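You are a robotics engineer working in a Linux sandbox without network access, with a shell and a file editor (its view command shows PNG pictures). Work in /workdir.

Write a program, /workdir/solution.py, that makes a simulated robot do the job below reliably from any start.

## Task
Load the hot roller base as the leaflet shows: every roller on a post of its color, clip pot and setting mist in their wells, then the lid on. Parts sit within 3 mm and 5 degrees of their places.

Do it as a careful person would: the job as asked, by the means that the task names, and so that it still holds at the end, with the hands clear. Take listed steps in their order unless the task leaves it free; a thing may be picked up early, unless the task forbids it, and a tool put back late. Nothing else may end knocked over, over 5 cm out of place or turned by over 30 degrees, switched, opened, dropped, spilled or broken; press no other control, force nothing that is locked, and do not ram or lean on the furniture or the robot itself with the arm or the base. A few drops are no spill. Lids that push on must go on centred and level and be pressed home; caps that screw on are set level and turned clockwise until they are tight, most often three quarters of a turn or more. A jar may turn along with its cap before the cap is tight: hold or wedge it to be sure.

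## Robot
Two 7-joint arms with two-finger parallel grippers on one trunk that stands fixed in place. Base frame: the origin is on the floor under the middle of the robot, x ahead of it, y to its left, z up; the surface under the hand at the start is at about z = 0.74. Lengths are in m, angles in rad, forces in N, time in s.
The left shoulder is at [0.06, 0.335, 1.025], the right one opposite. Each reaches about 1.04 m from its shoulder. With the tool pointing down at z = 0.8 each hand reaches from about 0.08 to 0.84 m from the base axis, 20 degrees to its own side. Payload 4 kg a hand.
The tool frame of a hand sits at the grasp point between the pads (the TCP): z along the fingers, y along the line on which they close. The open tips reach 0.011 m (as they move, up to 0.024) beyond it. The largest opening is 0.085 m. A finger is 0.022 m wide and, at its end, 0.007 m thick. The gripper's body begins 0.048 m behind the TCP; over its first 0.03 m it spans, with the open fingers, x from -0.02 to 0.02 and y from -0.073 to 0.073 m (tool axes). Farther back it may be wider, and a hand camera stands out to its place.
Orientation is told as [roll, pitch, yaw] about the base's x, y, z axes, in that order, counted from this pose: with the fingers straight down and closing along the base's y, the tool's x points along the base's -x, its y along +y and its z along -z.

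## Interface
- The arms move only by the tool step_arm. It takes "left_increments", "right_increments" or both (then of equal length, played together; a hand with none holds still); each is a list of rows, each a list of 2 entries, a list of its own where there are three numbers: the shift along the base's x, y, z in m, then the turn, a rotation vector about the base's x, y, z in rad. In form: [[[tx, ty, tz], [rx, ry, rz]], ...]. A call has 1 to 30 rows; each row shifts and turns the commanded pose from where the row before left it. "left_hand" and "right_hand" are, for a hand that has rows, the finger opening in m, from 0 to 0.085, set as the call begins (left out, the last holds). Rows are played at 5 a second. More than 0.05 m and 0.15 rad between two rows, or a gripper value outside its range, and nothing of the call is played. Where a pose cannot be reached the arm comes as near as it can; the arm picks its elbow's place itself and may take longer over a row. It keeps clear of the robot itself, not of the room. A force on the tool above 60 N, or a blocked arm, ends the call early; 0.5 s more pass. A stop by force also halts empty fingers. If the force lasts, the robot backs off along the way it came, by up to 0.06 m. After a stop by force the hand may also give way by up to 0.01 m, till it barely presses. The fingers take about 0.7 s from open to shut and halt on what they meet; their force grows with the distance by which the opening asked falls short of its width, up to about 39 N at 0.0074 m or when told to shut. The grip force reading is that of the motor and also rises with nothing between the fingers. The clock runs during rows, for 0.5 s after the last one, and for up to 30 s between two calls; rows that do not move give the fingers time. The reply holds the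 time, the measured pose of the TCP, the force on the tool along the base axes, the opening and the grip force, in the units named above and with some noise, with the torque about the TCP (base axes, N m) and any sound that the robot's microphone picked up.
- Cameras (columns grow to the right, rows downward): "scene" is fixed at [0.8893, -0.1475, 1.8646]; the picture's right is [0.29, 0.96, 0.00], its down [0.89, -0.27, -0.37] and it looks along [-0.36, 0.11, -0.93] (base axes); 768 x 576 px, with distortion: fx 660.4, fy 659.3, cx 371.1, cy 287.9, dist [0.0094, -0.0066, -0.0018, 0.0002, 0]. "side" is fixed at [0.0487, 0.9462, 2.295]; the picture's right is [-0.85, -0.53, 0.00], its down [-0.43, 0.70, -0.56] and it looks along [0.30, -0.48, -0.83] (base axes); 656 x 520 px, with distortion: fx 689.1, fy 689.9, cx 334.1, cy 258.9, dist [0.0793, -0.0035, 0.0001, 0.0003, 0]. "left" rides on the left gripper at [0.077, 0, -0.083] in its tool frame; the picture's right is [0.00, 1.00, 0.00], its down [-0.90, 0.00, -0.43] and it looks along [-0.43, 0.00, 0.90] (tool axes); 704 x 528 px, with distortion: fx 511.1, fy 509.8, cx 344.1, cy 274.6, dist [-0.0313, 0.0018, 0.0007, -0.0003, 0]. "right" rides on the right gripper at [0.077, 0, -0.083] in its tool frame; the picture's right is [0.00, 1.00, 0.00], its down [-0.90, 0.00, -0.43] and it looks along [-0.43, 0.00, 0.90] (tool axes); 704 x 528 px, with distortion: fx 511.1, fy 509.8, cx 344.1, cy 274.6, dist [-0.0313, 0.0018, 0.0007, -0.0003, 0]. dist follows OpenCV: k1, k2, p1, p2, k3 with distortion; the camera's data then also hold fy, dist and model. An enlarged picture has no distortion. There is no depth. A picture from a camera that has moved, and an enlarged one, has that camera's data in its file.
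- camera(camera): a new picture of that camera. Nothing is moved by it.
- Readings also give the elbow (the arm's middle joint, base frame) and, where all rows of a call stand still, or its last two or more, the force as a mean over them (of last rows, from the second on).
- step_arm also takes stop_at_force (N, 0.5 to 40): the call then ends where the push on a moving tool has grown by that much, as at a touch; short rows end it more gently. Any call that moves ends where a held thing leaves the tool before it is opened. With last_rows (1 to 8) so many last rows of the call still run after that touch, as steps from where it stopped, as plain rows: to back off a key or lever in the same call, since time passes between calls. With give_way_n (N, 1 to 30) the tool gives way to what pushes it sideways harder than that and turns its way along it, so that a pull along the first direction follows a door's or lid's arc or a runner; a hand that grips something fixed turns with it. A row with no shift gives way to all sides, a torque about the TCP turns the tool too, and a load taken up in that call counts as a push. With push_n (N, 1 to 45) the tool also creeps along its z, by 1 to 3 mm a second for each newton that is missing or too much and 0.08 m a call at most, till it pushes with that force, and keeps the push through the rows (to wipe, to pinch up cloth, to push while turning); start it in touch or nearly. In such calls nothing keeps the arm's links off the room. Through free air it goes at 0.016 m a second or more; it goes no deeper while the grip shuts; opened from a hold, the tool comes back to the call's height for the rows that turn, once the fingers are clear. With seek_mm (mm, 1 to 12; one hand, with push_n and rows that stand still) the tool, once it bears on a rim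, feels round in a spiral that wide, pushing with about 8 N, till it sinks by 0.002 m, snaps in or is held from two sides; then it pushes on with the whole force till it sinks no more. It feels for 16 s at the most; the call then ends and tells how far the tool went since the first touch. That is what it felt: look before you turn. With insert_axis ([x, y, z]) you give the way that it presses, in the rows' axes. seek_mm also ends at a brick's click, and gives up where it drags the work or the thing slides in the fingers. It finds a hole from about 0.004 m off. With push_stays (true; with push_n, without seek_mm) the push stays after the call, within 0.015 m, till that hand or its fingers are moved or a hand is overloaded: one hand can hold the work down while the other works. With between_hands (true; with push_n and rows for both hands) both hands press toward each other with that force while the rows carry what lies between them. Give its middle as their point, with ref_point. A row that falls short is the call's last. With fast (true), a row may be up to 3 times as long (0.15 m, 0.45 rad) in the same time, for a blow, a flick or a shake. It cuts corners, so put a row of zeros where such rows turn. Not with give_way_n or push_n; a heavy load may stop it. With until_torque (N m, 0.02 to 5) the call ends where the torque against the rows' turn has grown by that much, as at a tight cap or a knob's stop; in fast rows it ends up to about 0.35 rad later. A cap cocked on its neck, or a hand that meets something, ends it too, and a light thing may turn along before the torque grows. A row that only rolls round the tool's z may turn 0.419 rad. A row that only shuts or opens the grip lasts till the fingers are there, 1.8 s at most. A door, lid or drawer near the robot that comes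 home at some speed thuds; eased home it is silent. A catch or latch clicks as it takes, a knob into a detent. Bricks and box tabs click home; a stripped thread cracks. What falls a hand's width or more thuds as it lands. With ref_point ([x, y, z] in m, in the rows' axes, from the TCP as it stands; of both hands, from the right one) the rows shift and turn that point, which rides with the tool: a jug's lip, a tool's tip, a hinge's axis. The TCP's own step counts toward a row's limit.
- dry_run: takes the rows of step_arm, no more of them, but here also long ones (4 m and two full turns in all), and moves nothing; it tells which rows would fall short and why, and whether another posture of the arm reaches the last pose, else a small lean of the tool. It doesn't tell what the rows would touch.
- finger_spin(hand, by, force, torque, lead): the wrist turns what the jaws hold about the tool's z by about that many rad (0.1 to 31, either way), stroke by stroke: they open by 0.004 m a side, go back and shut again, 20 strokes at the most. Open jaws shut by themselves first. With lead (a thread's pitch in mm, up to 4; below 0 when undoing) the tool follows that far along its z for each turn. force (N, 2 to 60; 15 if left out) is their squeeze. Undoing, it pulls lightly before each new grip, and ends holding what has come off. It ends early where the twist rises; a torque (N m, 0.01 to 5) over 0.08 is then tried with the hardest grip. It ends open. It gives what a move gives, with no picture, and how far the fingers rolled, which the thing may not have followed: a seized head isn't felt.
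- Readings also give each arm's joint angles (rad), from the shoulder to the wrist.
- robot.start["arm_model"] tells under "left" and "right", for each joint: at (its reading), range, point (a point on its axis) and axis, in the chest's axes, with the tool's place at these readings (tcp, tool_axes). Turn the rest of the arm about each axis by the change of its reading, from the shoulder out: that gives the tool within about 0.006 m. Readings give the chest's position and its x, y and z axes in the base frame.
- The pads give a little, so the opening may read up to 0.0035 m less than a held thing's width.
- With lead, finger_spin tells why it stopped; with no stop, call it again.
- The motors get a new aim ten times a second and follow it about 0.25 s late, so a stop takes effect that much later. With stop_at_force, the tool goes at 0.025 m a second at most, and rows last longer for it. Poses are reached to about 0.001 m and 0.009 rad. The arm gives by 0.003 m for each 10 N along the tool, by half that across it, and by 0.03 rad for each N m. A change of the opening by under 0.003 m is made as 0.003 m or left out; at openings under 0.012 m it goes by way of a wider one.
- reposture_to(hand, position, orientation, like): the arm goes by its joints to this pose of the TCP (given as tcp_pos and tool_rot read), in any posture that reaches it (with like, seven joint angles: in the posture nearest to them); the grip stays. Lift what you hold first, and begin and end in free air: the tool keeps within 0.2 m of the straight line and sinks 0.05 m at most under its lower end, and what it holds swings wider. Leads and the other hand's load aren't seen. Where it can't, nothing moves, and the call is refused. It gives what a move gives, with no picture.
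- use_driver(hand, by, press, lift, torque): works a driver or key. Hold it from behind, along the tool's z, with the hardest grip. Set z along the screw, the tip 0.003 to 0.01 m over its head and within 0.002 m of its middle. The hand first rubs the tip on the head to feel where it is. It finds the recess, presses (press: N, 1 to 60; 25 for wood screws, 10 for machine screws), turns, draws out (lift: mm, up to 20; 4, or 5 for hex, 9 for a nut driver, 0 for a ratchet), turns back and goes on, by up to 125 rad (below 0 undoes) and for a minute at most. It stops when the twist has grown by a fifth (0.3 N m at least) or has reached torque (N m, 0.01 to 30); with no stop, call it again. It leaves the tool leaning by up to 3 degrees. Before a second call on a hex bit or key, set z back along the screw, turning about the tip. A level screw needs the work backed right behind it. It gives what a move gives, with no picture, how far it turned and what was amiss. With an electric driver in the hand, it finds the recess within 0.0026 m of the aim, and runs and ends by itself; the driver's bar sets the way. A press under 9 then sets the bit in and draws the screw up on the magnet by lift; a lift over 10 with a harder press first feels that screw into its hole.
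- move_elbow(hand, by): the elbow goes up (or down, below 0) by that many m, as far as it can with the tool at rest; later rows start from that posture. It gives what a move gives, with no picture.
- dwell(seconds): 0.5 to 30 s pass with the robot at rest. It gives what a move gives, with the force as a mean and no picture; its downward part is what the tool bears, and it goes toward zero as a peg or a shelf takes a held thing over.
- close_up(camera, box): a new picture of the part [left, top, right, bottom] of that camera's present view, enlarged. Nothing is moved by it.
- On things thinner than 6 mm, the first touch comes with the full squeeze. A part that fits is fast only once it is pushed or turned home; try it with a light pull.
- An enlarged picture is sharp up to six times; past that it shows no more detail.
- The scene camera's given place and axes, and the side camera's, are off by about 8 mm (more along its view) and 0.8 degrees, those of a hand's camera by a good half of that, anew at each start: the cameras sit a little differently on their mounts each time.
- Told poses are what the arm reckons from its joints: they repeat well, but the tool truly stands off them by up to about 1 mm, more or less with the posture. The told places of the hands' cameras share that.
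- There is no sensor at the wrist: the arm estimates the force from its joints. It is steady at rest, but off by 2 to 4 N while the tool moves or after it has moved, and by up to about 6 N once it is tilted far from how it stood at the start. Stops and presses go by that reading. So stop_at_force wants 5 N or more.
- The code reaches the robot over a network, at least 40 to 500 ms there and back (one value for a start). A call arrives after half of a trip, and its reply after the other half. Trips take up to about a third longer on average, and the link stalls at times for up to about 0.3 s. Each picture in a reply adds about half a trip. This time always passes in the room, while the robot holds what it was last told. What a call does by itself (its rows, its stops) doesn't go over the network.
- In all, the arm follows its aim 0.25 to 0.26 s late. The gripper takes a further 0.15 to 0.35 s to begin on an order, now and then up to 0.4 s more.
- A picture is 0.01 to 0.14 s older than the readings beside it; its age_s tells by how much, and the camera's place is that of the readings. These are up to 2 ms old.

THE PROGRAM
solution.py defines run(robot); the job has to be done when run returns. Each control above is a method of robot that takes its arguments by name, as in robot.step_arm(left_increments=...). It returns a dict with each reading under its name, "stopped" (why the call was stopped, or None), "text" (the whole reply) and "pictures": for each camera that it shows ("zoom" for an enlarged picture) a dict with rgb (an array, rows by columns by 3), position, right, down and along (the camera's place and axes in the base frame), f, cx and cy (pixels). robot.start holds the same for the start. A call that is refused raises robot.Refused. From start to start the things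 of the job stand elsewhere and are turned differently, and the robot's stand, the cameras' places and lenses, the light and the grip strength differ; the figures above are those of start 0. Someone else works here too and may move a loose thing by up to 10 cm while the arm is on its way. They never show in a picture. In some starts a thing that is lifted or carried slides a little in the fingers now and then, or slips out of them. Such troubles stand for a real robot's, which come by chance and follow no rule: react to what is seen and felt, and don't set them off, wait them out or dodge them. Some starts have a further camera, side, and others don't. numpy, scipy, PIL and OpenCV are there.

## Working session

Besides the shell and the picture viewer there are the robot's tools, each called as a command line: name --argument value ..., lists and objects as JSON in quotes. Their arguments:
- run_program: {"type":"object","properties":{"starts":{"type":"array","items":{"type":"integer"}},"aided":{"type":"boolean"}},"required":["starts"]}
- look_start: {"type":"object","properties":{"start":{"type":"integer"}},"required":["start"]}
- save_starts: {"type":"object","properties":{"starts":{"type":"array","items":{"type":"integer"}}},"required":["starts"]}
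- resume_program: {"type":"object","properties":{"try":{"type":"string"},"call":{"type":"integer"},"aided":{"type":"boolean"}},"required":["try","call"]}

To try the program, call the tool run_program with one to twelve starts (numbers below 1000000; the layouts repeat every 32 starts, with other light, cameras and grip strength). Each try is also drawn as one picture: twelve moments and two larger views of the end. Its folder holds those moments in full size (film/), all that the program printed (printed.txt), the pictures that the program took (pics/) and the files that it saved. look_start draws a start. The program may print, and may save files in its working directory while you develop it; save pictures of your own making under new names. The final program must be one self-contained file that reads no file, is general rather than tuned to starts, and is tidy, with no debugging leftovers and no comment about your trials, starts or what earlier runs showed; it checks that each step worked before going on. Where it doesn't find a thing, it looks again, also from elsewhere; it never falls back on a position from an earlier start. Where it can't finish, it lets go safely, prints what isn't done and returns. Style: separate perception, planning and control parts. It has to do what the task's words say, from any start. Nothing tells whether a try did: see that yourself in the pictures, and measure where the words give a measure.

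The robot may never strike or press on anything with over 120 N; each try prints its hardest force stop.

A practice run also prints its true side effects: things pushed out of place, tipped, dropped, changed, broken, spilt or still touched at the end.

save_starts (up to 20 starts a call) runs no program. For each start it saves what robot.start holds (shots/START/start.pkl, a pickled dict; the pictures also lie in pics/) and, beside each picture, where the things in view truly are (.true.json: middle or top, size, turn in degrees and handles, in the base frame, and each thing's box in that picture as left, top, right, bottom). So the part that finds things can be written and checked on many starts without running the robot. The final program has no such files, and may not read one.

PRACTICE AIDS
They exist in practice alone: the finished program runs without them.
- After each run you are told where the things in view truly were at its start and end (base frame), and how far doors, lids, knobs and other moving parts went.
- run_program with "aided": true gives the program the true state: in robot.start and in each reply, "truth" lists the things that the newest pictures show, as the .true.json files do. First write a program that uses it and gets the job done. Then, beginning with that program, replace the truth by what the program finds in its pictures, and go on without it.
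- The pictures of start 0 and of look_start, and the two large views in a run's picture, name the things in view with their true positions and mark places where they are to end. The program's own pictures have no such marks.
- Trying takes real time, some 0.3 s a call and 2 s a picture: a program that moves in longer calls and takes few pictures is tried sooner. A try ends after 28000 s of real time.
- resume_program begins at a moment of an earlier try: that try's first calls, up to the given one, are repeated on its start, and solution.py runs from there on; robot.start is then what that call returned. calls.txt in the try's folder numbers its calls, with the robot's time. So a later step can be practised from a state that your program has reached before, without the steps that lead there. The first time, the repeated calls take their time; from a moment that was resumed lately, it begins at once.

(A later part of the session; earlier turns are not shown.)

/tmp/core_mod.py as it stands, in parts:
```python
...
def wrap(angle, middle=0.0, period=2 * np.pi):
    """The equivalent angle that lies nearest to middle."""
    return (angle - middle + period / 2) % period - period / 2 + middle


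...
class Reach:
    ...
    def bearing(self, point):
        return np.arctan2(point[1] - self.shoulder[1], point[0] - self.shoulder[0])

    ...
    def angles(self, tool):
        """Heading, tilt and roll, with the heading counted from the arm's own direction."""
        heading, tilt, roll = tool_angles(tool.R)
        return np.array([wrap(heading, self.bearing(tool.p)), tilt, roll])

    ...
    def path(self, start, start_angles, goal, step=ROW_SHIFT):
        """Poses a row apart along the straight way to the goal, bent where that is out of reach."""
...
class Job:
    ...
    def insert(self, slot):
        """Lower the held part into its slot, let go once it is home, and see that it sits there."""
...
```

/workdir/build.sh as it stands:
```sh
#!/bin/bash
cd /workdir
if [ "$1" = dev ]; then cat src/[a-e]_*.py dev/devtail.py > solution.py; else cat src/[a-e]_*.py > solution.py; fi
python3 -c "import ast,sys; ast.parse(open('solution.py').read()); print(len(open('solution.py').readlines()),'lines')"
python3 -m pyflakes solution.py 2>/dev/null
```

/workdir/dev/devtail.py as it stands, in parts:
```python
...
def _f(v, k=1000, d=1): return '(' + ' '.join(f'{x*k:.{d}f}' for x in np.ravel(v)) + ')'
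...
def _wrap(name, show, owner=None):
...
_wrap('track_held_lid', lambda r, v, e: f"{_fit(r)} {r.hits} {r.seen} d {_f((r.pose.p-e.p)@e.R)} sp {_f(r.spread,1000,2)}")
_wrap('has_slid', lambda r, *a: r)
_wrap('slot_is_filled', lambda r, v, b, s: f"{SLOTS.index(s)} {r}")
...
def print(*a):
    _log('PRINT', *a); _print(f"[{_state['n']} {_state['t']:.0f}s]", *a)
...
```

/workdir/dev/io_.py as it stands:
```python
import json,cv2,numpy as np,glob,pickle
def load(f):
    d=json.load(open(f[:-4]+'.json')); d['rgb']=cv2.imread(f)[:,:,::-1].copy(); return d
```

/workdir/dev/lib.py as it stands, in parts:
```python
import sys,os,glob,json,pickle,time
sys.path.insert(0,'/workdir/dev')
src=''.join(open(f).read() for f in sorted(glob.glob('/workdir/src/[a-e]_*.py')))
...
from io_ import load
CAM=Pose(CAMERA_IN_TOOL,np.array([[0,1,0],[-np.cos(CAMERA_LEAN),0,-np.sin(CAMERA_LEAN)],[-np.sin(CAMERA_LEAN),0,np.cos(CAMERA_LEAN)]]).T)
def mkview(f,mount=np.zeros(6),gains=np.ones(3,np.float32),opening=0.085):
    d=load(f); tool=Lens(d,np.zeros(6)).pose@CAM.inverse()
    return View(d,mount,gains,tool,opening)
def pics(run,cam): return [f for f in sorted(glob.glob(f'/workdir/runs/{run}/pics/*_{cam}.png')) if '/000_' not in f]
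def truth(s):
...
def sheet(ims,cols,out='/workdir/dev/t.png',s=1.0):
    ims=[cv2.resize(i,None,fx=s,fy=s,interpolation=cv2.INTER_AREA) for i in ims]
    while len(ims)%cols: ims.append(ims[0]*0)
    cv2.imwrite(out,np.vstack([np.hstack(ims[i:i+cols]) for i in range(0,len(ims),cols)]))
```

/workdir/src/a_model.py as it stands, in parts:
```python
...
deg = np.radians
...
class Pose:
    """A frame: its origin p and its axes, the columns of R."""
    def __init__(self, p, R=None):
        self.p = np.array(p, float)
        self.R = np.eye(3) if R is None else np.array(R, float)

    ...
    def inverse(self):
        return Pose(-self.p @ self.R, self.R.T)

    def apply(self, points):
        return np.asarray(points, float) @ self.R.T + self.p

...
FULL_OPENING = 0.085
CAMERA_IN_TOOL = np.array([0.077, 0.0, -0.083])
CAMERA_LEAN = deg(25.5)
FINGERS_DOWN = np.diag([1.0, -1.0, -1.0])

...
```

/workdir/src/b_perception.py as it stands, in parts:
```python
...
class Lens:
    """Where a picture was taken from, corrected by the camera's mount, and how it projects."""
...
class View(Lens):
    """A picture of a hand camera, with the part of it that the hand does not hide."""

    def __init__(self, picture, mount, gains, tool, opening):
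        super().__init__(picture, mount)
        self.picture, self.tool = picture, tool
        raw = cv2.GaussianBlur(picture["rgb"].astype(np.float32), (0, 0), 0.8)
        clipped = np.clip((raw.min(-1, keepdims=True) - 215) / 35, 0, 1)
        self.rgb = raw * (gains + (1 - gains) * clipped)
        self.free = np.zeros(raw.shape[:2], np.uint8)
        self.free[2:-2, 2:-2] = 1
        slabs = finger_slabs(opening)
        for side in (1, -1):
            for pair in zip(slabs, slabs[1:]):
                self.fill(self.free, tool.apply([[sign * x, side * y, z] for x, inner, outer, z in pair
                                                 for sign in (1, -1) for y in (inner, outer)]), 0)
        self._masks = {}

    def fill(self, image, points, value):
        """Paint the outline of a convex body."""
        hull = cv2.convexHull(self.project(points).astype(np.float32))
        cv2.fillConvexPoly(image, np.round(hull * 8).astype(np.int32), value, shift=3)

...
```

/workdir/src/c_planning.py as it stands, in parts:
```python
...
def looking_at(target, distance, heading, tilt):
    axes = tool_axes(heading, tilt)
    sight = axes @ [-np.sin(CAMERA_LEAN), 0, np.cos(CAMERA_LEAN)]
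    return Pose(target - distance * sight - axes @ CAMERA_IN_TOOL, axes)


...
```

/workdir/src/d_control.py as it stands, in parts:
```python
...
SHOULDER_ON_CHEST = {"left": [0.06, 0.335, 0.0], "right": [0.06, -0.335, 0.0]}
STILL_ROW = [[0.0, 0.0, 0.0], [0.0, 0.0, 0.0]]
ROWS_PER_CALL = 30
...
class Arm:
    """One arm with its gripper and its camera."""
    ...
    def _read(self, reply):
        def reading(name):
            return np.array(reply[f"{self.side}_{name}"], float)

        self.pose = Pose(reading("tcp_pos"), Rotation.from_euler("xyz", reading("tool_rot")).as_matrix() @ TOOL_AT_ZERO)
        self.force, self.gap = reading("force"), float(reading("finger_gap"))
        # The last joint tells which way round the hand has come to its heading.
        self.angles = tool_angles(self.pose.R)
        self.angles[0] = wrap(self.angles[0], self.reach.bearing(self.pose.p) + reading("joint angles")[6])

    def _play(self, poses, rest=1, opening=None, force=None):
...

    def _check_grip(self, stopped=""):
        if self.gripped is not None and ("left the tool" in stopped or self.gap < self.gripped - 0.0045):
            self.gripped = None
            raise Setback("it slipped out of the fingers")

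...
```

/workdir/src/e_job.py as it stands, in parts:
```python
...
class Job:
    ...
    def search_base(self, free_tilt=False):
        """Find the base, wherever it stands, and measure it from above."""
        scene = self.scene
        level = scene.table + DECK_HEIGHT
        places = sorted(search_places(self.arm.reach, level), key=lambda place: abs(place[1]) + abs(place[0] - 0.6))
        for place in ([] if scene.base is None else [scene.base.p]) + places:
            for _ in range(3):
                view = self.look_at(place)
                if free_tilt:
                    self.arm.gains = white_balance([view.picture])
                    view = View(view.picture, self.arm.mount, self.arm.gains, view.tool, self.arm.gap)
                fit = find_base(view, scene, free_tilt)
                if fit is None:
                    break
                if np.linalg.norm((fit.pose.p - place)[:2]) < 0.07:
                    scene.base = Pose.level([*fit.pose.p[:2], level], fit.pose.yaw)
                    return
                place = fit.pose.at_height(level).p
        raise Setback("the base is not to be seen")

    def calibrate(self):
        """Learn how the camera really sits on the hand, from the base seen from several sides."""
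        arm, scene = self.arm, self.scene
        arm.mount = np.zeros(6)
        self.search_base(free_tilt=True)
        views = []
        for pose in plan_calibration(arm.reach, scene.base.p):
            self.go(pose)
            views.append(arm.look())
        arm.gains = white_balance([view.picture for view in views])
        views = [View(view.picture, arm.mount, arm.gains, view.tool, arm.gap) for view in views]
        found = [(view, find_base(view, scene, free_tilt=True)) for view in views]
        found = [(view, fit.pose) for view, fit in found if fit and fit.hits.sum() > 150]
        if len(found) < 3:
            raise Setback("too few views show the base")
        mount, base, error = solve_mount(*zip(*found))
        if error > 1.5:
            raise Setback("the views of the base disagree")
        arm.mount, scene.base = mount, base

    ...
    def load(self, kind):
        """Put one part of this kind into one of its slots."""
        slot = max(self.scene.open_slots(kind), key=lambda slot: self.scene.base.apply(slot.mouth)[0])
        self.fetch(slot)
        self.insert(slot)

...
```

```bash
cd /workdir; python3 - <<'EOF'
p='src/d_control.py'; s=open(p).read()
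s=s.replace('''STILL_ROW =''','''LAST_JOINT_SENSE = {"left": -1, "right": 1}
STILL_ROW =''')
s=s.replace('''        self.angles[0] = wrap(self.angles[0], self.reach.bearing(self.pose.p) + reading("joint angles")[6])
''','''        twist = LAST_JOINT_SENSE[self.side] * reading("joint angles")[6]
        self.angles[0] = wrap(self.angles[0], self.reach.bearing(self.pose.p) + twist)
''')
open(p,'w').write(s)
EOF
./build.sh dev
```

```text
1674 lines
```

run_program --starts '[0]' --aided true

```text
start 0: the program ran to its end; ended at 17 s after 4 calls; force stops 0; side effects: none; picture: runs/008_start0/film.png
truly, at the start (base frame, m): hot roller base middle [0.518, -0.038, 0.787], turned -32.0 degrees; large hot roller middle [0.587, 0.286, 0.775], turned -90.0 degrees; large hot roller middle [0.527, 0.409, 0.775], turned -153.0 degrees; large hot roller middle [0.566, 0.164, 0.771], turned -171.0 degrees; large hot roller middle [0.587, 0.402, 0.775], turned -90.0 degrees; medium hot roller middle [0.647, 0.344, 0.775], turned -90.0 degrees; medium hot roller middle [0.45, 0.213, 0.771], turned 92.0 degrees; medium hot roller middle [0.455, 0.327, 0.771], turned 1.0 degrees; medium hot roller middle [0.587, 0.228, 0.775], turned -90.0 degrees; small hot roller middle [0.57, 0.335, 0.775], turned -34.0 degrees; small hot roller middle [0.647, 0.402, 0.775], turned -90.0 degrees; small hot roller middle [0.435, 0.43, 0.771], turned -164.0 degrees; small hot roller middle [0.683, 0.16, 0.771], turned 33.0 degrees; clip pot middle [0.71, 0.411, 0.768], turned -19.0 degrees; setting mist middle [0.738, 0.208, 0.78], turned 26.0 degrees; roller set lid middle [0.608, -0.381, 0.794], turned -86.0 degrees
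truly, at the end (base frame, m): hot roller base middle [0.518, -0.038, 0.787], turned -32.0 degrees; large hot roller middle [0.587, 0.286, 0.775], turned -90.0 degrees; large hot roller middle [0.527, 0.409, 0.775], turned -153.0 degrees; large hot roller middle [0.566, 0.164, 0.771], turned -171.0 degrees; large hot roller middle [0.587, 0.402, 0.775], turned -90.0 degrees; medium hot roller middle [0.647, 0.344, 0.775], turned -90.0 degrees; medium hot roller middle [0.45, 0.213, 0.771], turned 92.0 degrees; medium hot roller middle [0.455, 0.327, 0.771], turned 1.0 degrees; medium hot roller middle [0.587, 0.228, 0.775], turned -90.0 degrees; small hot roller middle [0.57, 0.335, 0.775], turned -34.0 degrees; small hot roller middle [0.647, 0.402, 0.775], turned -90.0 degrees; small hot roller middle [0.435, 0.43, 0.771], turned -164.0 degrees; small hot roller middle [0.683, 0.16, 0.771], turned 33.0 degrees; clip pot middle [0.71, 0.411, 0.768], turned -19.0 degrees; setting mist middle [0.738, 0.208, 0.78], turned 26.0 degrees; roller set lid middle [0.608, -0.381, 0.794], turned -86.0 degrees
 in persist
    return step(*arguments)
  File "solution.py", line 1364, in calibrate
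    self.search_base(free_tilt=True)
    ~~~~~~~~~~~~~~~~^^^^^^^^^^^^^^^^
  File "solution.py", line 1347, in search_base
    view = self.look_at(place)
  File "solution.py", line 1309, in look_at
    return self.look()
           ~~~~~~~~~^^
  File "solution.py", line 1300, in look
    view = self.arm.look()
  File "solution.py", line 1226, in look
    reply = self.robot.camera(camera=self.side)
  File "solution.py", line 1635, in call
    r = getattr(s.r, name)(**k); _state['n'] += 1; _state['t'] = r['time_s']
                                                                 ~^^^^^^^^^^
KeyError: 'time_s'

calls 4 sim 16 cpu 0
```

```bash
cd /workdir; head -120 runs/008_start0/log.txt | cut -c1-190
```

```text
[  1    6.6] l 30  (400.8 549.4 1040.1) f (1.0 0.3 0.0) gap 0.0853  
[  2   13.2] r 30  (400.0 -550.0 1039.5) f (0.6 0.0 -0.7) gap 0.0853  
[  3   16.5] r 13  (571.0 -111.5 1077.5) f (0.1 0.4 -0.6) gap 0.0853  
[  4   16.5] Traceback (most recent call last):
  File "solution.py", line 1670, in run
    try: _run(_Spy(robot))
         ~~~~^^^^^^^^^^^^^
  File "solution.py", line 1606, in run
    job.run()
    ~~~~~~~^^
  File "solution.py", line 1253, in run
    self.prepare()
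    ~~~~~~~~~~~~^^
  File "solution.py", line 1336, in prepare
    self.persist(f"setting up the {arm.side} camera", self.calibrate)
    ~~~~~~~~~~~~^^^^^^^^^^^^^^^^^^^^^^^^^^^^^^^^^^^^^^^^^^^^^^^^^^^^^
  File "solution.py", line 1264, in persist
    return step(*arguments)
  File "solution.py", line 1364, in calibrate
    self.search_base(free_tilt=True)
    ~~~~~~~~~~~~~~~~^^^^^^^^^^^^^^^^
  File "solution.py", line 1347, in search_base
    view = self.look_at(place)
  File "solution.py", line 1309, in look_at
    return self.look()
           ~~~~~~~~~^^
  File "solution.py", line 1300, in look
    view = self.arm.look()
  File "solution.py", line 1226, in look
    reply = self.robot.camera(camera=self.side)
  File "solution.py", line 1635, in call
    r = getattr(s.r, name)(**k); _state['n'] += 1; _state['t'] = r['time_s']
                                                                 ~^^^^^^^^^^
KeyError: 'time_s'
```

```bash
cd /workdir; python3 - <<'EOF'
p='src/d_control.py'; s=open(p).read()
s=s.replace('''        reply = self.robot.camera(camera=self.side)
        self._read(reply)
        self._check_grip()
        return View(reply["pictures"][self.side], self.mount, self.gains, self.pose, self.gap)
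''','''        return self.view_of(self.robot.camera(camera=self.side)["pictures"][self.side])

    def view_of(self, picture):
        return View(picture, self.mount, self.gains, self.gap)
''')
s=s.replace('''def _check_grip(self, stopped=""):''','''def _check_grip(self, stopped):''')
open(p,'w').write(s)
p='src/b_perception.py'; s=open(p).read()
s=s.replace('''    def __init__(self, picture, mount, gains, tool, opening):
        super().__init__(picture, mount)
        self.picture, self.tool = picture, tool
''','''    def __init__(self, picture, mount, gains, opening):
        super().__init__(picture, mount)
        self.picture = picture
        self.tool = Lens(picture, np.zeros(6)).pose @ CAMERA_IN_TOOL.inverse()
''').replace("self.fill(self.free, tool.apply([[sign * x, side * y, z] for x, inner, outer, z in pair\n                                                 for sign","self.fill(self.free, self.tool.apply([[sign * x, side * y, z] for x, inner, outer, z in pair\n                                                      for sign")
open(p,'w').write(s)
p='src/a_model.py'; s=open(p).read()
s=s.replace('''CAMERA_IN_TOOL = np.array([0.077, 0.0, -0.083])
CAMERA_LEAN = deg(25.5)
''','''CAMERA_IN_TOOL = Pose([0.077, 0.0, -0.083], Rotation.from_euler("YZ", deg([-25.5, 90])).as_matrix())
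''')
open(p,'w').write(s)
p='src/c_planning.py'; s=open(p).read()
s=s.replace('''    sight = axes @ [-np.sin(CAMERA_LEAN), 0, np.cos(CAMERA_LEAN)]
    return Pose(target - distance * sight - axes @ CAMERA_IN_TOOL, axes)
''','''    return Pose(target - axes @ CAMERA_IN_TOOL.apply([0, 0, distance]), axes)
''')
open(p,'w').write(s)
p='src/e_job.py'; s=open(p).read()
s=s.replace("View(view.picture, self.arm.mount, self.arm.gains, view.tool, self.arm.gap)","self.arm.view_of(view.picture)").replace("View(view.picture, arm.mount, arm.gains, view.tool, arm.gap)","arm.view_of(view.picture)")
open(p,'w').write(s)
p='dev/lib.py'; s=open(p).read()
a=s.index('CAM=Pose'); b=s.index('def pics')
s=s[:a]+'''def mkview(f,mount=np.zeros(6),gains=np.ones(3,np.float32),opening=0.085):
    return View(load(f),mount,gains,opening)
'''+s[b:]
open(p,'w').write(s)
EOF
sed -i "s/_state\['t'\] = r\['time_s'\]/_state['t'] = r.get('time_s', _state['t'])/" dev/devtail.py; ./build.sh dev; cd dev; python3 - <<'EOF'
from lib import *
class R: pass
o=[]
for s in range(16):
    r=R(); r.start=pickle.load(open(f'/workdir/shots/{s}/start.pkl','rb'))
    for side in ('left','right'):
        a=Arm(r,side); v=a.view_of(r.start['pictures'][side]); d=a.pose.inverse()@v.tool
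        o.append([*d.p,*Rotation.from_matrix(d.R).as_rotvec()])
o=np.array(o)*1000; print(o[::2].mean(0).round(2),o[1::2].mean(0).round(2),o.std(0).round(2))
EOF
```

```text
1673 lines
[-0.2  -0.12 -0.26 -0.27  0.19 -0.4 ] [ 0.18  0.05  0.17  0.05  0.3  -0.16] [1.03 0.6  0.44 1.22 0.93 1.45]
```

```bash
cd /workdir; python3 - <<'EOF'
p='dev/devtail.py'; s=open(p).read()
s=s.replace("_wrap('has_slid'","_wrap('look', lambda r, a: 'tool-read ' + _f((a.pose.inverse()@r.tool).p) + _f(Rotation.from_matrix((a.pose.inverse()@r.tool).R).as_rotvec()), Arm)\n_wrap('has_slid'")
open(p,'w').write(s)
EOF
./build.sh dev
```

```text
1674 lines
```

run_program --starts '[0]' --aided true

```text
start 0: the program ran to its end; ended at 637 s after 426 calls; force stops 0; side effects: none; picture: runs/009_start0/film.png
truly, at the start (base frame, m): hot roller base middle [0.518, -0.038, 0.787], turned -32.0 degrees; large hot roller middle [0.587, 0.286, 0.775], turned -90.0 degrees; large hot roller middle [0.527, 0.409, 0.775], turned -153.0 degrees; large hot roller middle [0.566, 0.164, 0.771], turned -171.0 degrees; large hot roller middle [0.587, 0.402, 0.775], turned -90.0 degrees; medium hot roller middle [0.647, 0.344, 0.775], turned -90.0 degrees; medium hot roller middle [0.45, 0.213, 0.771], turned 92.0 degrees; medium hot roller middle [0.455, 0.327, 0.771], turned 1.0 degrees; medium hot roller middle [0.587, 0.228, 0.775], turned -90.0 degrees; small hot roller middle [0.57, 0.335, 0.775], turned -34.0 degrees; small hot roller middle [0.647, 0.402, 0.775], turned -90.0 degrees; small hot roller middle [0.435, 0.43, 0.771], turned -164.0 degrees; small hot roller middle [0.683, 0.16, 0.771], turned 33.0 degrees; clip pot middle [0.71, 0.411, 0.768],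 turned -19.0 degrees; setting mist middle [0.738, 0.208, 0.78], turned 26.0 degrees; roller set lid middle [0.608, -0.381, 0.794], turned -86.0 degrees
truly, at the end (base frame, m): hot roller base middle [0.518, -0.038, 0.787], turned -32.0 degrees; large hot roller middle [0.453, 0.068, 0.817], turned -79.0 degrees; large hot roller middle [0.594, -0.022, 0.817], turned 162.0 degrees; large hot roller middle [0.546, 0.009, 0.817], turned 168.0 degrees; large hot roller middle [0.499, 0.038, 0.817], turned -145.0 degrees; medium hot roller middle [0.518, -0.038, 0.817], turned 176.0 degrees; medium hot roller middle [0.47, -0.007, 0.817], turned -1.0 degrees; medium hot roller middle [0.422, 0.022, 0.817], turned -112.0 degrees; medium hot roller middle [0.564, -0.068, 0.817], turned -62.0 degrees; small hot roller middle [0.44, -0.054, 0.817], turned -122.0 degrees; small hot roller middle [0.535, -0.115, 0.817], turned 175.0 degrees; small hot roller middle [0.435, 0.432, 0.771], turned -167.0 degrees; small hot roller middle [0.488, -0.084, 0.817], turned 24.0 degrees; clip pot middle [0.71, 0.411, 0.768], turned -19.0 degrees; setting mist middle [0.738, 0.208, 0.78], turned 26.0 degrees; roller set lid middle [0.608, -0.381, 0.794], turned -86.0 degrees
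[229 335s] the small roller: it does not sit in the fingers as it should; trying again
[275 400s] the small roller: it does not sit in the fingers as it should; trying again
[299 438s] the small roller: it does not sit in the fingers as it should; trying again
[323 476s] the small roller: it does not sit in the fingers as it should; trying again
[347 513s] the small roller: it does not sit in the fingers as it should; trying again
[371 551s] the small roller: it does not sit in the fingers as it should; trying again
[395 588s] the small roller: it does not sit in the fingers as it should; trying again
[419 626s] the small roller: it does not sit in the fingers as it should; trying again
[425 635s] Giving up: the small roller did not work out.
[426 637s] Not done: 1 x small roller, 1 x clip pot, 1 x setting mist, lid
calls 426 sim 637 cpu 35
```

```bash
cd /workdir; head -130 runs/009_start0/log.txt | cut -c1-170
```

```text
[  1    6.6] l 30  (400.8 549.4 1040.1) f (1.0 0.3 0.0) gap 0.0853  
[  2   13.2] r 30  (400.0 -550.0 1039.5) f (0.6 0.0 -0.7) gap 0.0853  
[  3   16.5] r 13  (571.0 -111.5 1077.5) f (0.1 0.4 -0.6) gap 0.0853  
[  4   16.5] camera right
[  4   16.5]    look tool-read (-0.4 0.5 -0.3)(-1.3 -0.7 -0.4)
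[  4   16.5]    find_base (527.1 -39.4 785.3) yaw -32.17 ax (-0.9 -0.1) hits 491/510 first 179/179
[  5   18.4] r 4  (501.1 -56.1 1078.2) f (0.7 -0.4 -1.0) gap 0.0853  
[  6   18.4] camera right
[  6   18.4]    look tool-read (-0.7 0.3 -0.3)(0.2 -1.2 -0.9)
[  6   18.4]    find_base (527.2 -37.3 785.4) yaw -32.18 ax (-0.7 -0.3) hits 602/614 first 198/208
[  7   21.4] r 10  (561.8 -55.2 986.6) f (0.4 1.1 -0.2) gap 0.0853  
[  8   21.4] camera right
[  8   21.4]    look tool-read (-0.1 0.8 -0.1)(-1.8 0.7 -1.6)
[  9   23.5] r 7  (428.7 -24.7 965.3) f (1.2 -0.1 -1.5) gap 0.0853  
[ 10   23.5] camera right
[ 10   23.5]    look tool-read (-0.3 0.5 -0.2)(-0.8 -0.9 -2.9)
[ 11   26.2] r 8  (500.4 -55.4 988.6) f (-0.4 1.3 -0.8) gap 0.0853  
[ 12   26.2] camera right
[ 12   26.2]    look tool-read (-0.8 0.7 -0.3)(-0.6 -1.9 -1.6)
[ 13   28.2] r 7  (538.5 0.4 986.8) f (-1.6 0.5 0.1) gap 0.0853  
[ 14   28.2] camera right
[ 14   28.2]    look tool-read (-0.7 -0.0 -0.1)(0.5 -1.9 -0.7)
[ 15   30.3] r 7  (531.6 -137.2 965.2) f (-0.5 2.2 -0.2) gap 0.0853  
[ 16   30.3] camera right
[ 16   30.3]    look tool-read (-0.3 -0.5 -0.4)(1.6 -1.5 0.3)
[ 16   30.3]    find_base (520.8 -44.9 783.0) yaw -32.18 ax (-0.9 0.3) hits 521/521 first 181/181
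[ 16   30.3]    find_base (523.1 -43.5 787.3) yaw -32.16 ax (-0.4 0.4) hits 516/538 first 159/165
[ 16   30.3]    find_base (526.1 -37.8 785.2) yaw -32.16 ax (-0.6 -0.3) hits 566/577 first 190/192
[ 16   30.3]    find_base (524.0 -32.6 782.9) yaw -32.14 ax (-0.2 -0.6) hits 545/558 first 174/181
[ 16   30.3]    find_base (522.2 -30.5 788.4) yaw -32.30 ax (-0.1 -0.6) hits 524/533 first 161/165
[ 16   30.3]    solve_mount n 5 (-4.9 3.8 -0.1 -10.8 -0.9 1.0) base (517.2 -37.3 785.4) -32.22 err 0.35
[ 17   36.3] r 18  (401.1 -549.4 1041.1) f (1.0 0.7 -0.7) gap 0.0853  
[ 18   40.2] l 16  (491.8 -18.0 1076.7) f (2.3 1.1 -0.4) gap 0.0853  
[ 19   40.2] camera left
[ 19   40.2]    look tool-read (-0.9 0.6 -0.9)(-0.2 2.2 -2.3)
[ 19   40.2]    find_base (516.9 -38.9 791.0) yaw -32.59 ax (0.2 0.1) hits 603/610 first 208/208
[ 20   43.2] l 10  (510.4 -77.3 987.4) f (1.1 0.6 -0.6) gap 0.0853  
[ 21   43.2] camera left
[ 21   43.2]    look tool-read (-0.1 0.6 -0.3)(-0.2 2.9 -0.7)
[ 22   45.3] l 7  (498.7 58.8 964.5) f (2.5 1.1 0.9) gap 0.0853  
[ 23   45.3] camera left
[ 23   45.3]    look tool-read (-0.0 1.1 -0.3)(-1.9 1.5 -1.1)
[ 24   47.6] l 8  (492.6 -19.2 987.7) f (2.2 1.6 -0.1) gap 0.0853  
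[ 25   47.6] camera left
[ 25   47.6]    look tool-read (-0.7 0.5 -0.4)(-2.7 1.2 -1.2)
[ 26   49.7] l 7  (555.8 -37.8 986.7) f (-0.5 -0.3 -0.6) gap 0.0853  
[ 27   49.7] camera left
[ 27   49.7]    look tool-read (-1.1 0.0 -0.3)(-2.7 -0.0 -0.8)
[ 28   51.9] l 8  (424.4 -74.3 963.6) f (1.5 1.7 0.2) gap 0.0853  
[ 29   51.9] camera left
[ 29   51.9]    look tool-read (-0.5 -0.3 -0.8)(-1.8 -2.0 -1.2)
[ 29   51.9]    find_base (517.7 -40.3 790.0) yaw -32.45 ax (0.2 -0.1) hits 546/548 first 176/176
[ 29   51.9]    find_base (518.1 -37.1 791.4) yaw -32.54 ax (0.3 -0.0) hits 527/535 first 166/167
[ 29   51.9]    find_base (517.3 -38.9 790.6) yaw -32.59 ax (0.3 0.0) hits 568/571 first 190/190
[ 29   51.9]    find_base (518.4 -38.4 790.6) yaw -32.54 ax (0.0 0.0) hits 527/531 first 173/175
[ 29   51.9]    find_base (515.0 -39.5 789.4) yaw -32.68 ax (0.3 0.3) hits 520/528 first 158/158
[ 29   51.9]    solve_mount n 5 (1.2 -0.3 4.4 1.1 -1.1 -2.0) base (517.2 -39.6 786.1) -32.44 err 0.68
[ 30   57.2] l 13  (508.0 359.3 1095.1) f (0.2 0.4 0.1) gap 0.0853  
[ 31   57.2] camera left
[ 31   57.2]    look tool-read (-0.6 0.3 -0.8)(-2.1 -1.8 -1.9)
[ 31   57.2]    note_things shown 14 known 44411
[ 31   57.2]    choose slot 3 left large roller (527.3 407.8 804.1) angles (9 25 0) clear 11.1
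[ 32   59.8] l 7  (527.4 407.7 900.3) f (1.5 0.2 0.8) gap 0.0503  
[ 33   61.0] l 3  (526.9 407.7 863.6) f (1.5 1.6 2.2) gap 0.0503  
[ 34   61.0] camera left
[ 34   61.0]    look tool-read (-1.0 -0.1 -0.9)(-3.1 0.1 -0.5)
[ 34   61.0]    note_things shown 5 known 44411
[ 35   62.6] l 3  (528.0 408.2 836.8) f (1.5 1.7 0.7) gap 0.0503  
[ 36   65.0] l 9 F (527.0 407.9 796.2) f (0.5 1.9 0.4) gap 0.0503  
[ 37   67.0] l 5  (526.9 407.9 796.3) f (0.4 1.7 0.5) gap 0.0364  
[ 38   68.9] l 7  (527.3 408.3 923.6) f (2.2 0.6 -0.9) gap 0.0364  
[ 39   68.9] camera left
[ 39   68.9]     TRUTH large hot roller [0.528, 0.409, 0.902] yaw -153.0 tilt 0
[ 39   68.9]    look tool-read (-0.9 0.0 -0.3)(-2.6 -1.0 -0.5)
[ 39   68.9]    track_held large roller (528.1 408.3 931.3) yaw -0.02 ax (-0.1 0.1) hits 81/84 first 48/48 d (1.5 0.1 1.0)
[ 40   72.0] l 12  (591.8 -22.2 925.1) f (1.0 0.0 -1.4) gap 0.0364  
[ 41   72.0] camera left
[ 41   72.0]     TRUTH large hot roller [0.592, -0.022, 0.904] yaw 162.0 tilt 1
[ 41   72.0]    look tool-read (-1.0 0.8 -0.4)(-1.0 0.6 -1.7)
[ 41   72.0]    follow_base True (517.6 -39.5 786.1) -32.49
[ 41   72.0]    has_slid True
[ 42   73.3] l 3  (562.2 -68.8 924.5) f (2.0 0.2 -0.6) gap 0.0364  
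[ 43   73.3] camera left
[ 43   73.3]     TRUTH large hot roller [0.563, -0.069, 0.903] yaw 162.0 tilt 1
[ 43   73.3]    look tool-read (-0.7 0.6 -0.3)(-2.3 0.3 -1.1)
[ 43   73.3]    track_held large roller (561.9 -69.4 932.2) yaw -42.94 ax (-0.8 0.8) hits 84/84 first 48/48 d (-0.9 0.0 -0.4)
[ 44   74.6] l 3  (593.9 -21.6 925.0) f (1.1 1.1 -1.4) gap 0.0364  
[ 45   74.6] camera left
[ 45   74.6]    look tool-read (-0.7 0.9 -0.5)(-2.5 1.7 -1.4)
[ 45   74.6]    follow_base True (517.5 -39.7 786.1) -32.51
[ 45   74.6]    has_slid False
[ 46   76.0] l 3  (593.5 -22.9 895.0) f (2.2 0.3 0.5) gap 0.0364  
[ 47   78.9] l 12 F (594.2 -22.3 838.4) f (2.6 4.2 3.8) gap 0.036  
[ 48   79.9] l 2  (594.1 -22.2 838.4) f (3.5 3.7 0.8) gap 0.036  
[ 49   81.6] l 4  (592.9 -23.1 838.3) f (2.1 1.2 -0.4) gap 0.0452  
[ 50   83.0] l 4  (592.7 -23.5 910.3) f (1.5 -0.2 -0.3) gap 0.0452  
[ 51   83.0] camera left
[ 51   83.0]     TRUTH large hot roller [0.594, -0.022, 0.817] yaw 162.0 tilt 0
[ 51   83.0]    look tool-read (-0.5 0.6 -0.5)(-1.5 0.8 -2.0)
[ 51   83.0]    slot_is_filled 3 True
[ 51   83.0]    choose slot 2 left large roller (566.2 163.3 804.1) angles (-14 25 0) clear 7.8
[ 52   85.0] l 6  (566.4 163.9 900.2) f (-0.2 0.5 -0.9) gap 0.0503  
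[ 53   86.1] l 3  (566.1 163.2 863.9) f (1.3 0.5 0.9) gap 0.0503  
[ 54   86.1] camera left
[ 54   86.1]    look tool-read (-0.9 0.2 -0.8)(-2.1 -0.4 -2.1)
[ 54   86.1]    note_things shown 3 known 34411
[ 55   87.6] l 3  (567.7 163.2 836.2) f (-0.1 -0.2 1.4) gap 0.0503  
[ 56   89.9] l 9 F (566.2 161.2 794.6) f (1.9 -0.1 0.2) gap 0.0503  
[ 57   92.4] l 5  (566.7 161.7 795.7) f (2.0 -0.2 -0.5) gap 0.0364  
[ 58   94.3] l 7  (566.2 161.6 924.1) f (1.2 0.4 0.2) gap 0.0364  
[ 59   94.3] camera left
[ 59   94.3]     TRUTH large hot roller [0.565, 0.162, 0.899] yaw -171.0 tilt 0
[ 59   94.3]    look tool-read (-0.7 0.1 -0.7)(-1.3 -1.8 -2.8)
[ 59   94.3]    track_held large roller (565.3 161.5 928.6) yaw -0.03 ax (-0.1 0.2) hits 85/85 first 48/48 d (-1.6 0.2 3.6)
[ 60   95.4] l 2  (566.9 161.9 927.9) f (1.3 0.8 0.7) gap 0.0364  
[ 61   97.1] l 5  (546.2 6.6 927.7) f (1.7 1.0 -1.3) gap 0.0364  
[ 62   97.1] camera left
[ 62   97.1]     TRUTH large hot roller [0.545, 0.008, 0.903] yaw 168.0 tilt 0
[ 62   97.1]    look tool-read (-0.6 0.5 -0.7)(-1.1 -0.6 -0.7)
[ 62   97.1]    follow_base True (517.5 -39.1 786.1) -32.43
[ 62   97.1]    has_slid False
[ 63   98.5] l 3  (547.4 8.0 899.0) f (1.8 0.1 -0.1) gap 0.0364  
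[ 64   99.4] l 2  (547.0 6.8 899.1) f (1.5 0.6 0.1) gap 0.0364  
[ 65  100.4] l 2  (547.3 7.9 899.1) f (1.3 -0.4 -0.1) gap 0.0364  
[ 66  103.3] l 12 F (547.6 8.0 842.1) f (1.7 1.3 3.4) gap 0.0364  
[ 67  104.3] l 2  (547.6 8.0 842.1) f (2.3 1.1 0.8) gap 0.0364  
[ 68  106.1] l 4  (547.5 8.0 842.1) f (2.1 1.2 0.5) gap 0.0456  
[ 69  107.4] l 4  (546.5 8.4 910.5) f (1.2 0.9 -0.8) gap 0.0456  
[ 70  107.4] camera left
[ 70  107.4]     TRUTH large hot roller [0.547, 0.009, 0.817] yaw 168.0 tilt 0
```

```bash
cd /workdir; grep -E "track_held|has_slid|slot_is|PRINT|follow_base F" runs/009_start0/log.txt | cut -c1-150 | awk 'NR>3' | sed 's/yaw [-0-9.]* //' | head -70; ls runs/009_start0/pics | sed -n '120,150p' | grep png | tr '\n' ' '
```

```text
[ 45   74.6]    has_slid False
[ 51   83.0]    slot_is_filled 3 True
[ 59   94.3]    track_held large roller (565.3 161.5 928.6) ax (-0.1 0.2) hits 85/85 first 48/48 d (-1.6 0.2 3.6)
[ 62   97.1]    has_slid False
[ 70  107.4]    slot_is_filled 2 True
[ 78  120.1]    track_held large roller (587.5 401.1 930.5) ax (-0.2 0.2) hits 80/82 first 48/48 d (0.5 0.1 1.3)
[ 80  123.0]    has_slid False
[ 88  133.1]    slot_is_filled 1 True
[ 96  144.8]    track_held large roller (586.1 284.4 932.5) ax (-0.0 0.2) hits 81/82 first 48/48 d (0.5 0.1 0.2)
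[ 98  147.1]    has_slid False
[106  157.6]    slot_is_filled 0 True
[114  169.1]    track_held medium roller (587.2 226.9 933.2) ax (-0.1 0.2) hits 91/91 first 48/48 d (1.8 0.1 0.4)
[116  172.3]    has_slid False
[124  183.4]    slot_is_filled 7 True
[132  195.5]    track_held medium roller (646.8 341.9 932.0) ax (-0.3 0.1) hits 90/91 first 48/48 d (0.6 0.2 0.6)
[134  199.0]    has_slid True
[136  200.4]    track_held medium roller (487.8 -85.0 931.4) ax (-0.0 0.1) hits 82/89 first 48/48 d (-0.9 -0.1 -0.2)
[138  201.7]    has_slid False
[146  211.9]    slot_is_filled 6 True
[154  224.5]    track_held medium roller (449.5 211.1 929.1) ax (-0.2 0.4) hits 92/92 first 48/48 d (-2.3 0.1 3.1)
[157  229.0]    has_slid False
[165  239.5]    slot_is_filled 5 True
[173  252.5]    track_held medium roller (455.4 326.9 928.0) ax (-0.3 0.0) hits 69/92 first 28/48 d (-2.2 0.2 3.8)
[176  257.8]    has_slid False
[184  268.2]    slot_is_filled 4 True
[192  280.9]    track_held small roller (647.1 400.8 932.3) ax (-0.1 0.2) hits 92/99 first 48/48 d (1.0 0.1 0.7)
[194  284.6]    has_slid False
[202  294.6]    slot_is_filled 11 True
[210  306.8]    track_held small roller (682.6 159.3 928.4) ax (0.1 0.3) hits 100/100 first 48/48 d (-1.8 0.1 3.7)
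[213  311.0]    has_slid False
[221  322.4]    slot_is_filled 10 True
[229  334.8]    track_held small roller (433.4 429.2 928.4) ax (-1.2 -1.7) hits 39/103 first 0/48 d (-3.9 0.1 3.5)
[229  334.8] PRINT the small roller: it does not sit in the fingers as it should; trying again
[243  355.6]    track_held small roller (569.5 333.5 931.8) ax (-0.1 0.4) hits 96/100 first 48/48 d (-0.1 0.1 0.2)
[245  358.9]    has_slid True
[247  360.2]    track_held small roller (470.0 -8.6 931.9) ax (-0.0 0.1) hits 92/97 first 48/48 d (-0.3 -0.0 -0.4)
[249  361.7]    has_slid False
[257  371.9]    slot_is_filled 9 True
[275  400.5]    track_held small roller (433.2 428.1 926.9) ax (-1.2 -1.4) hits 39/103 first 0/48 d (-4.9 0.3 4.4)
[275  400.5] PRINT the small roller: it does not sit in the fingers as it should; trying again
[299  438.5]    track_held small roller (433.1 429.0 927.0) ax (-1.3 -1.6) hits 39/102 first 0/48 d (-4.8 0.3 3.9)
[299  438.5] PRINT the small roller: it does not sit in the fingers as it should; trying again
[323  476.2]    track_held small roller (432.6 429.2 926.7) ax (-1.4 -1.5) hits 39/103 first 0/48 d (-5.0 0.3 4.2)
[323  476.2] PRINT the small roller: it does not sit in the fingers as it should; trying again
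[347  513.1]    track_held small roller (434.5 429.2 925.8) ax (-1.4 -1.8) hits 39/103 first 0/48 d (-4.9 0.3 5.2)
[347  513.1] PRINT the small roller: it does not sit in the fingers as it should; trying again
[371  550.9]    track_held small roller (435.8 431.3 926.3) ax (-0.2 -0.0) hits 42/100 first 5/48 d (-2.5 0.3 5.9)
[371  550.9] PRINT the small roller: it does not sit in the fingers as it should; trying again
[395  588.1]    track_held small roller (435.5 429.4 926.3) ax (-1.5 -1.6) hits 39/103 first 0/48 d (-4.9 0.3 4.8)
[395  588.1] PRINT the small roller: it does not sit in the fingers as it should; trying again
[419  625.8]    track_held small roller (434.7 429.6 926.0) ax (-1.3 -1.5) hits 39/102 first 0/48 d (-5.1 0.4 4.9)
[419  625.8] PRINT the small roller: it does not sit in the fingers as it should; trying again
[425  635.1] PRINT Giving up: the small roller did not work out.
[426  637.0] PRINT Not done: 1 x small roller, 1 x clip pot, 1 x setting mist, lid
245_left.png 249_left.png 257_left.png 260_left.png 266_left.png 276_left.png 281_left.png 283_left.png 285_left.png 287_left.png 296_left.png 298_left.png 300_left.png 302_left.png 305_left.png 307_left.png 
```

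```bash
cd /workdir; ls runs/009_start0/pics | grep png | tr '\n' ' ' | sed 's/_left.png//g'; sed -n '222,230p' runs/009_start0/calls.txt; python3 - <<'EOF'
import json; print(json.load(open('/workdir/runs/009_start0/pics/245_left.json')))
EOF
```

```text
000 000_right.png 000_scene.png 000_side.png 006_right.png 009_right.png 011_right.png 014_right.png 016_right.png 018_right.png 021_right.png 025 028 030 032 035 037 040 043 050 052 054 057 064 068 074 077 087 091 097 099 109 112 118 120 130 133 139 141 150 154 159 162 164 166 175 178 184 187 196 199 205 208 217 220 226 228 237 240 245 249 257 260 266 276 281 283 285 287 296 298 300 302 305 307 310 315 324 326 328 330 332 336 341 349 352 354 356 358 361 366 375 377 379 381 383 387 392 400 402 404 407 409 412 417 425 428 430 432 434 437 442 451 453 455 457 459 462 468 222 325.9 s step_arm
223 327.1 s step_arm
224 327.1 s camera
225 328.4 s step_arm
226 330.6 s step_arm
227 332.8 s step_arm
228 334.8 s step_arm
229 334.9 s camera
230 336.1 s step_arm
{'position': [0.7167, 0.1502, 1.0322], 'right': [-0.2708, -0.9627, 0.0031], 'down': [-0.9626, 0.2707, 0.0133], 'along': [-0.0136, 0.0006, -0.9999], 'f': 511.1, 'cx': 344.1, 'cy': 274.6, 'fy': 509.8, 'dist': [-0.0313, 0.0018, 0.0007, -0.0003, 0], 'model': 'radial', 'age_s': 0.031}
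```

```bash
cd /workdir; cat >> dev/lib.py <<'EOF'
def picmap(run):
    d=glob.glob(f'/workdir/runs/{run}*')[0]
    calls=[int(l.split()[0]) for l in open(d+'/calls.txt') if l.strip().endswith('camera')]
    fs=[f for f in sorted(glob.glob(d+'/pics/*.png'),key=lambda f:int(os.path.basename(f).split('_')[0])) if '/000_' not in f]
    return dict(zip(calls,fs))
EOF
cat > dev/show.py <<'EOF'
import sys; sys.path.insert(0,'/workdir/dev')
from lib import *
ims=[]; run=None; S=0.7; cols=3
for a in sys.argv[1:]:
    if a.startswith('s='): S=float(a[2:])
    elif a.startswith('c='): cols=int(a[2:])
    elif '_' in a: run=a; M=picmap(a)
    else:
        im=cv2.imread(M[int(a)]); cv2.putText(im,f'{run}:{a}',(5,22),0,0.8,(0,255,255),2); ims.append(im)
sheet(ims,min(cols,len(ims)),s=S)
EOF
python3 dev/show.py 009_start0 173 224 229 371
```

```text
(no output)
```

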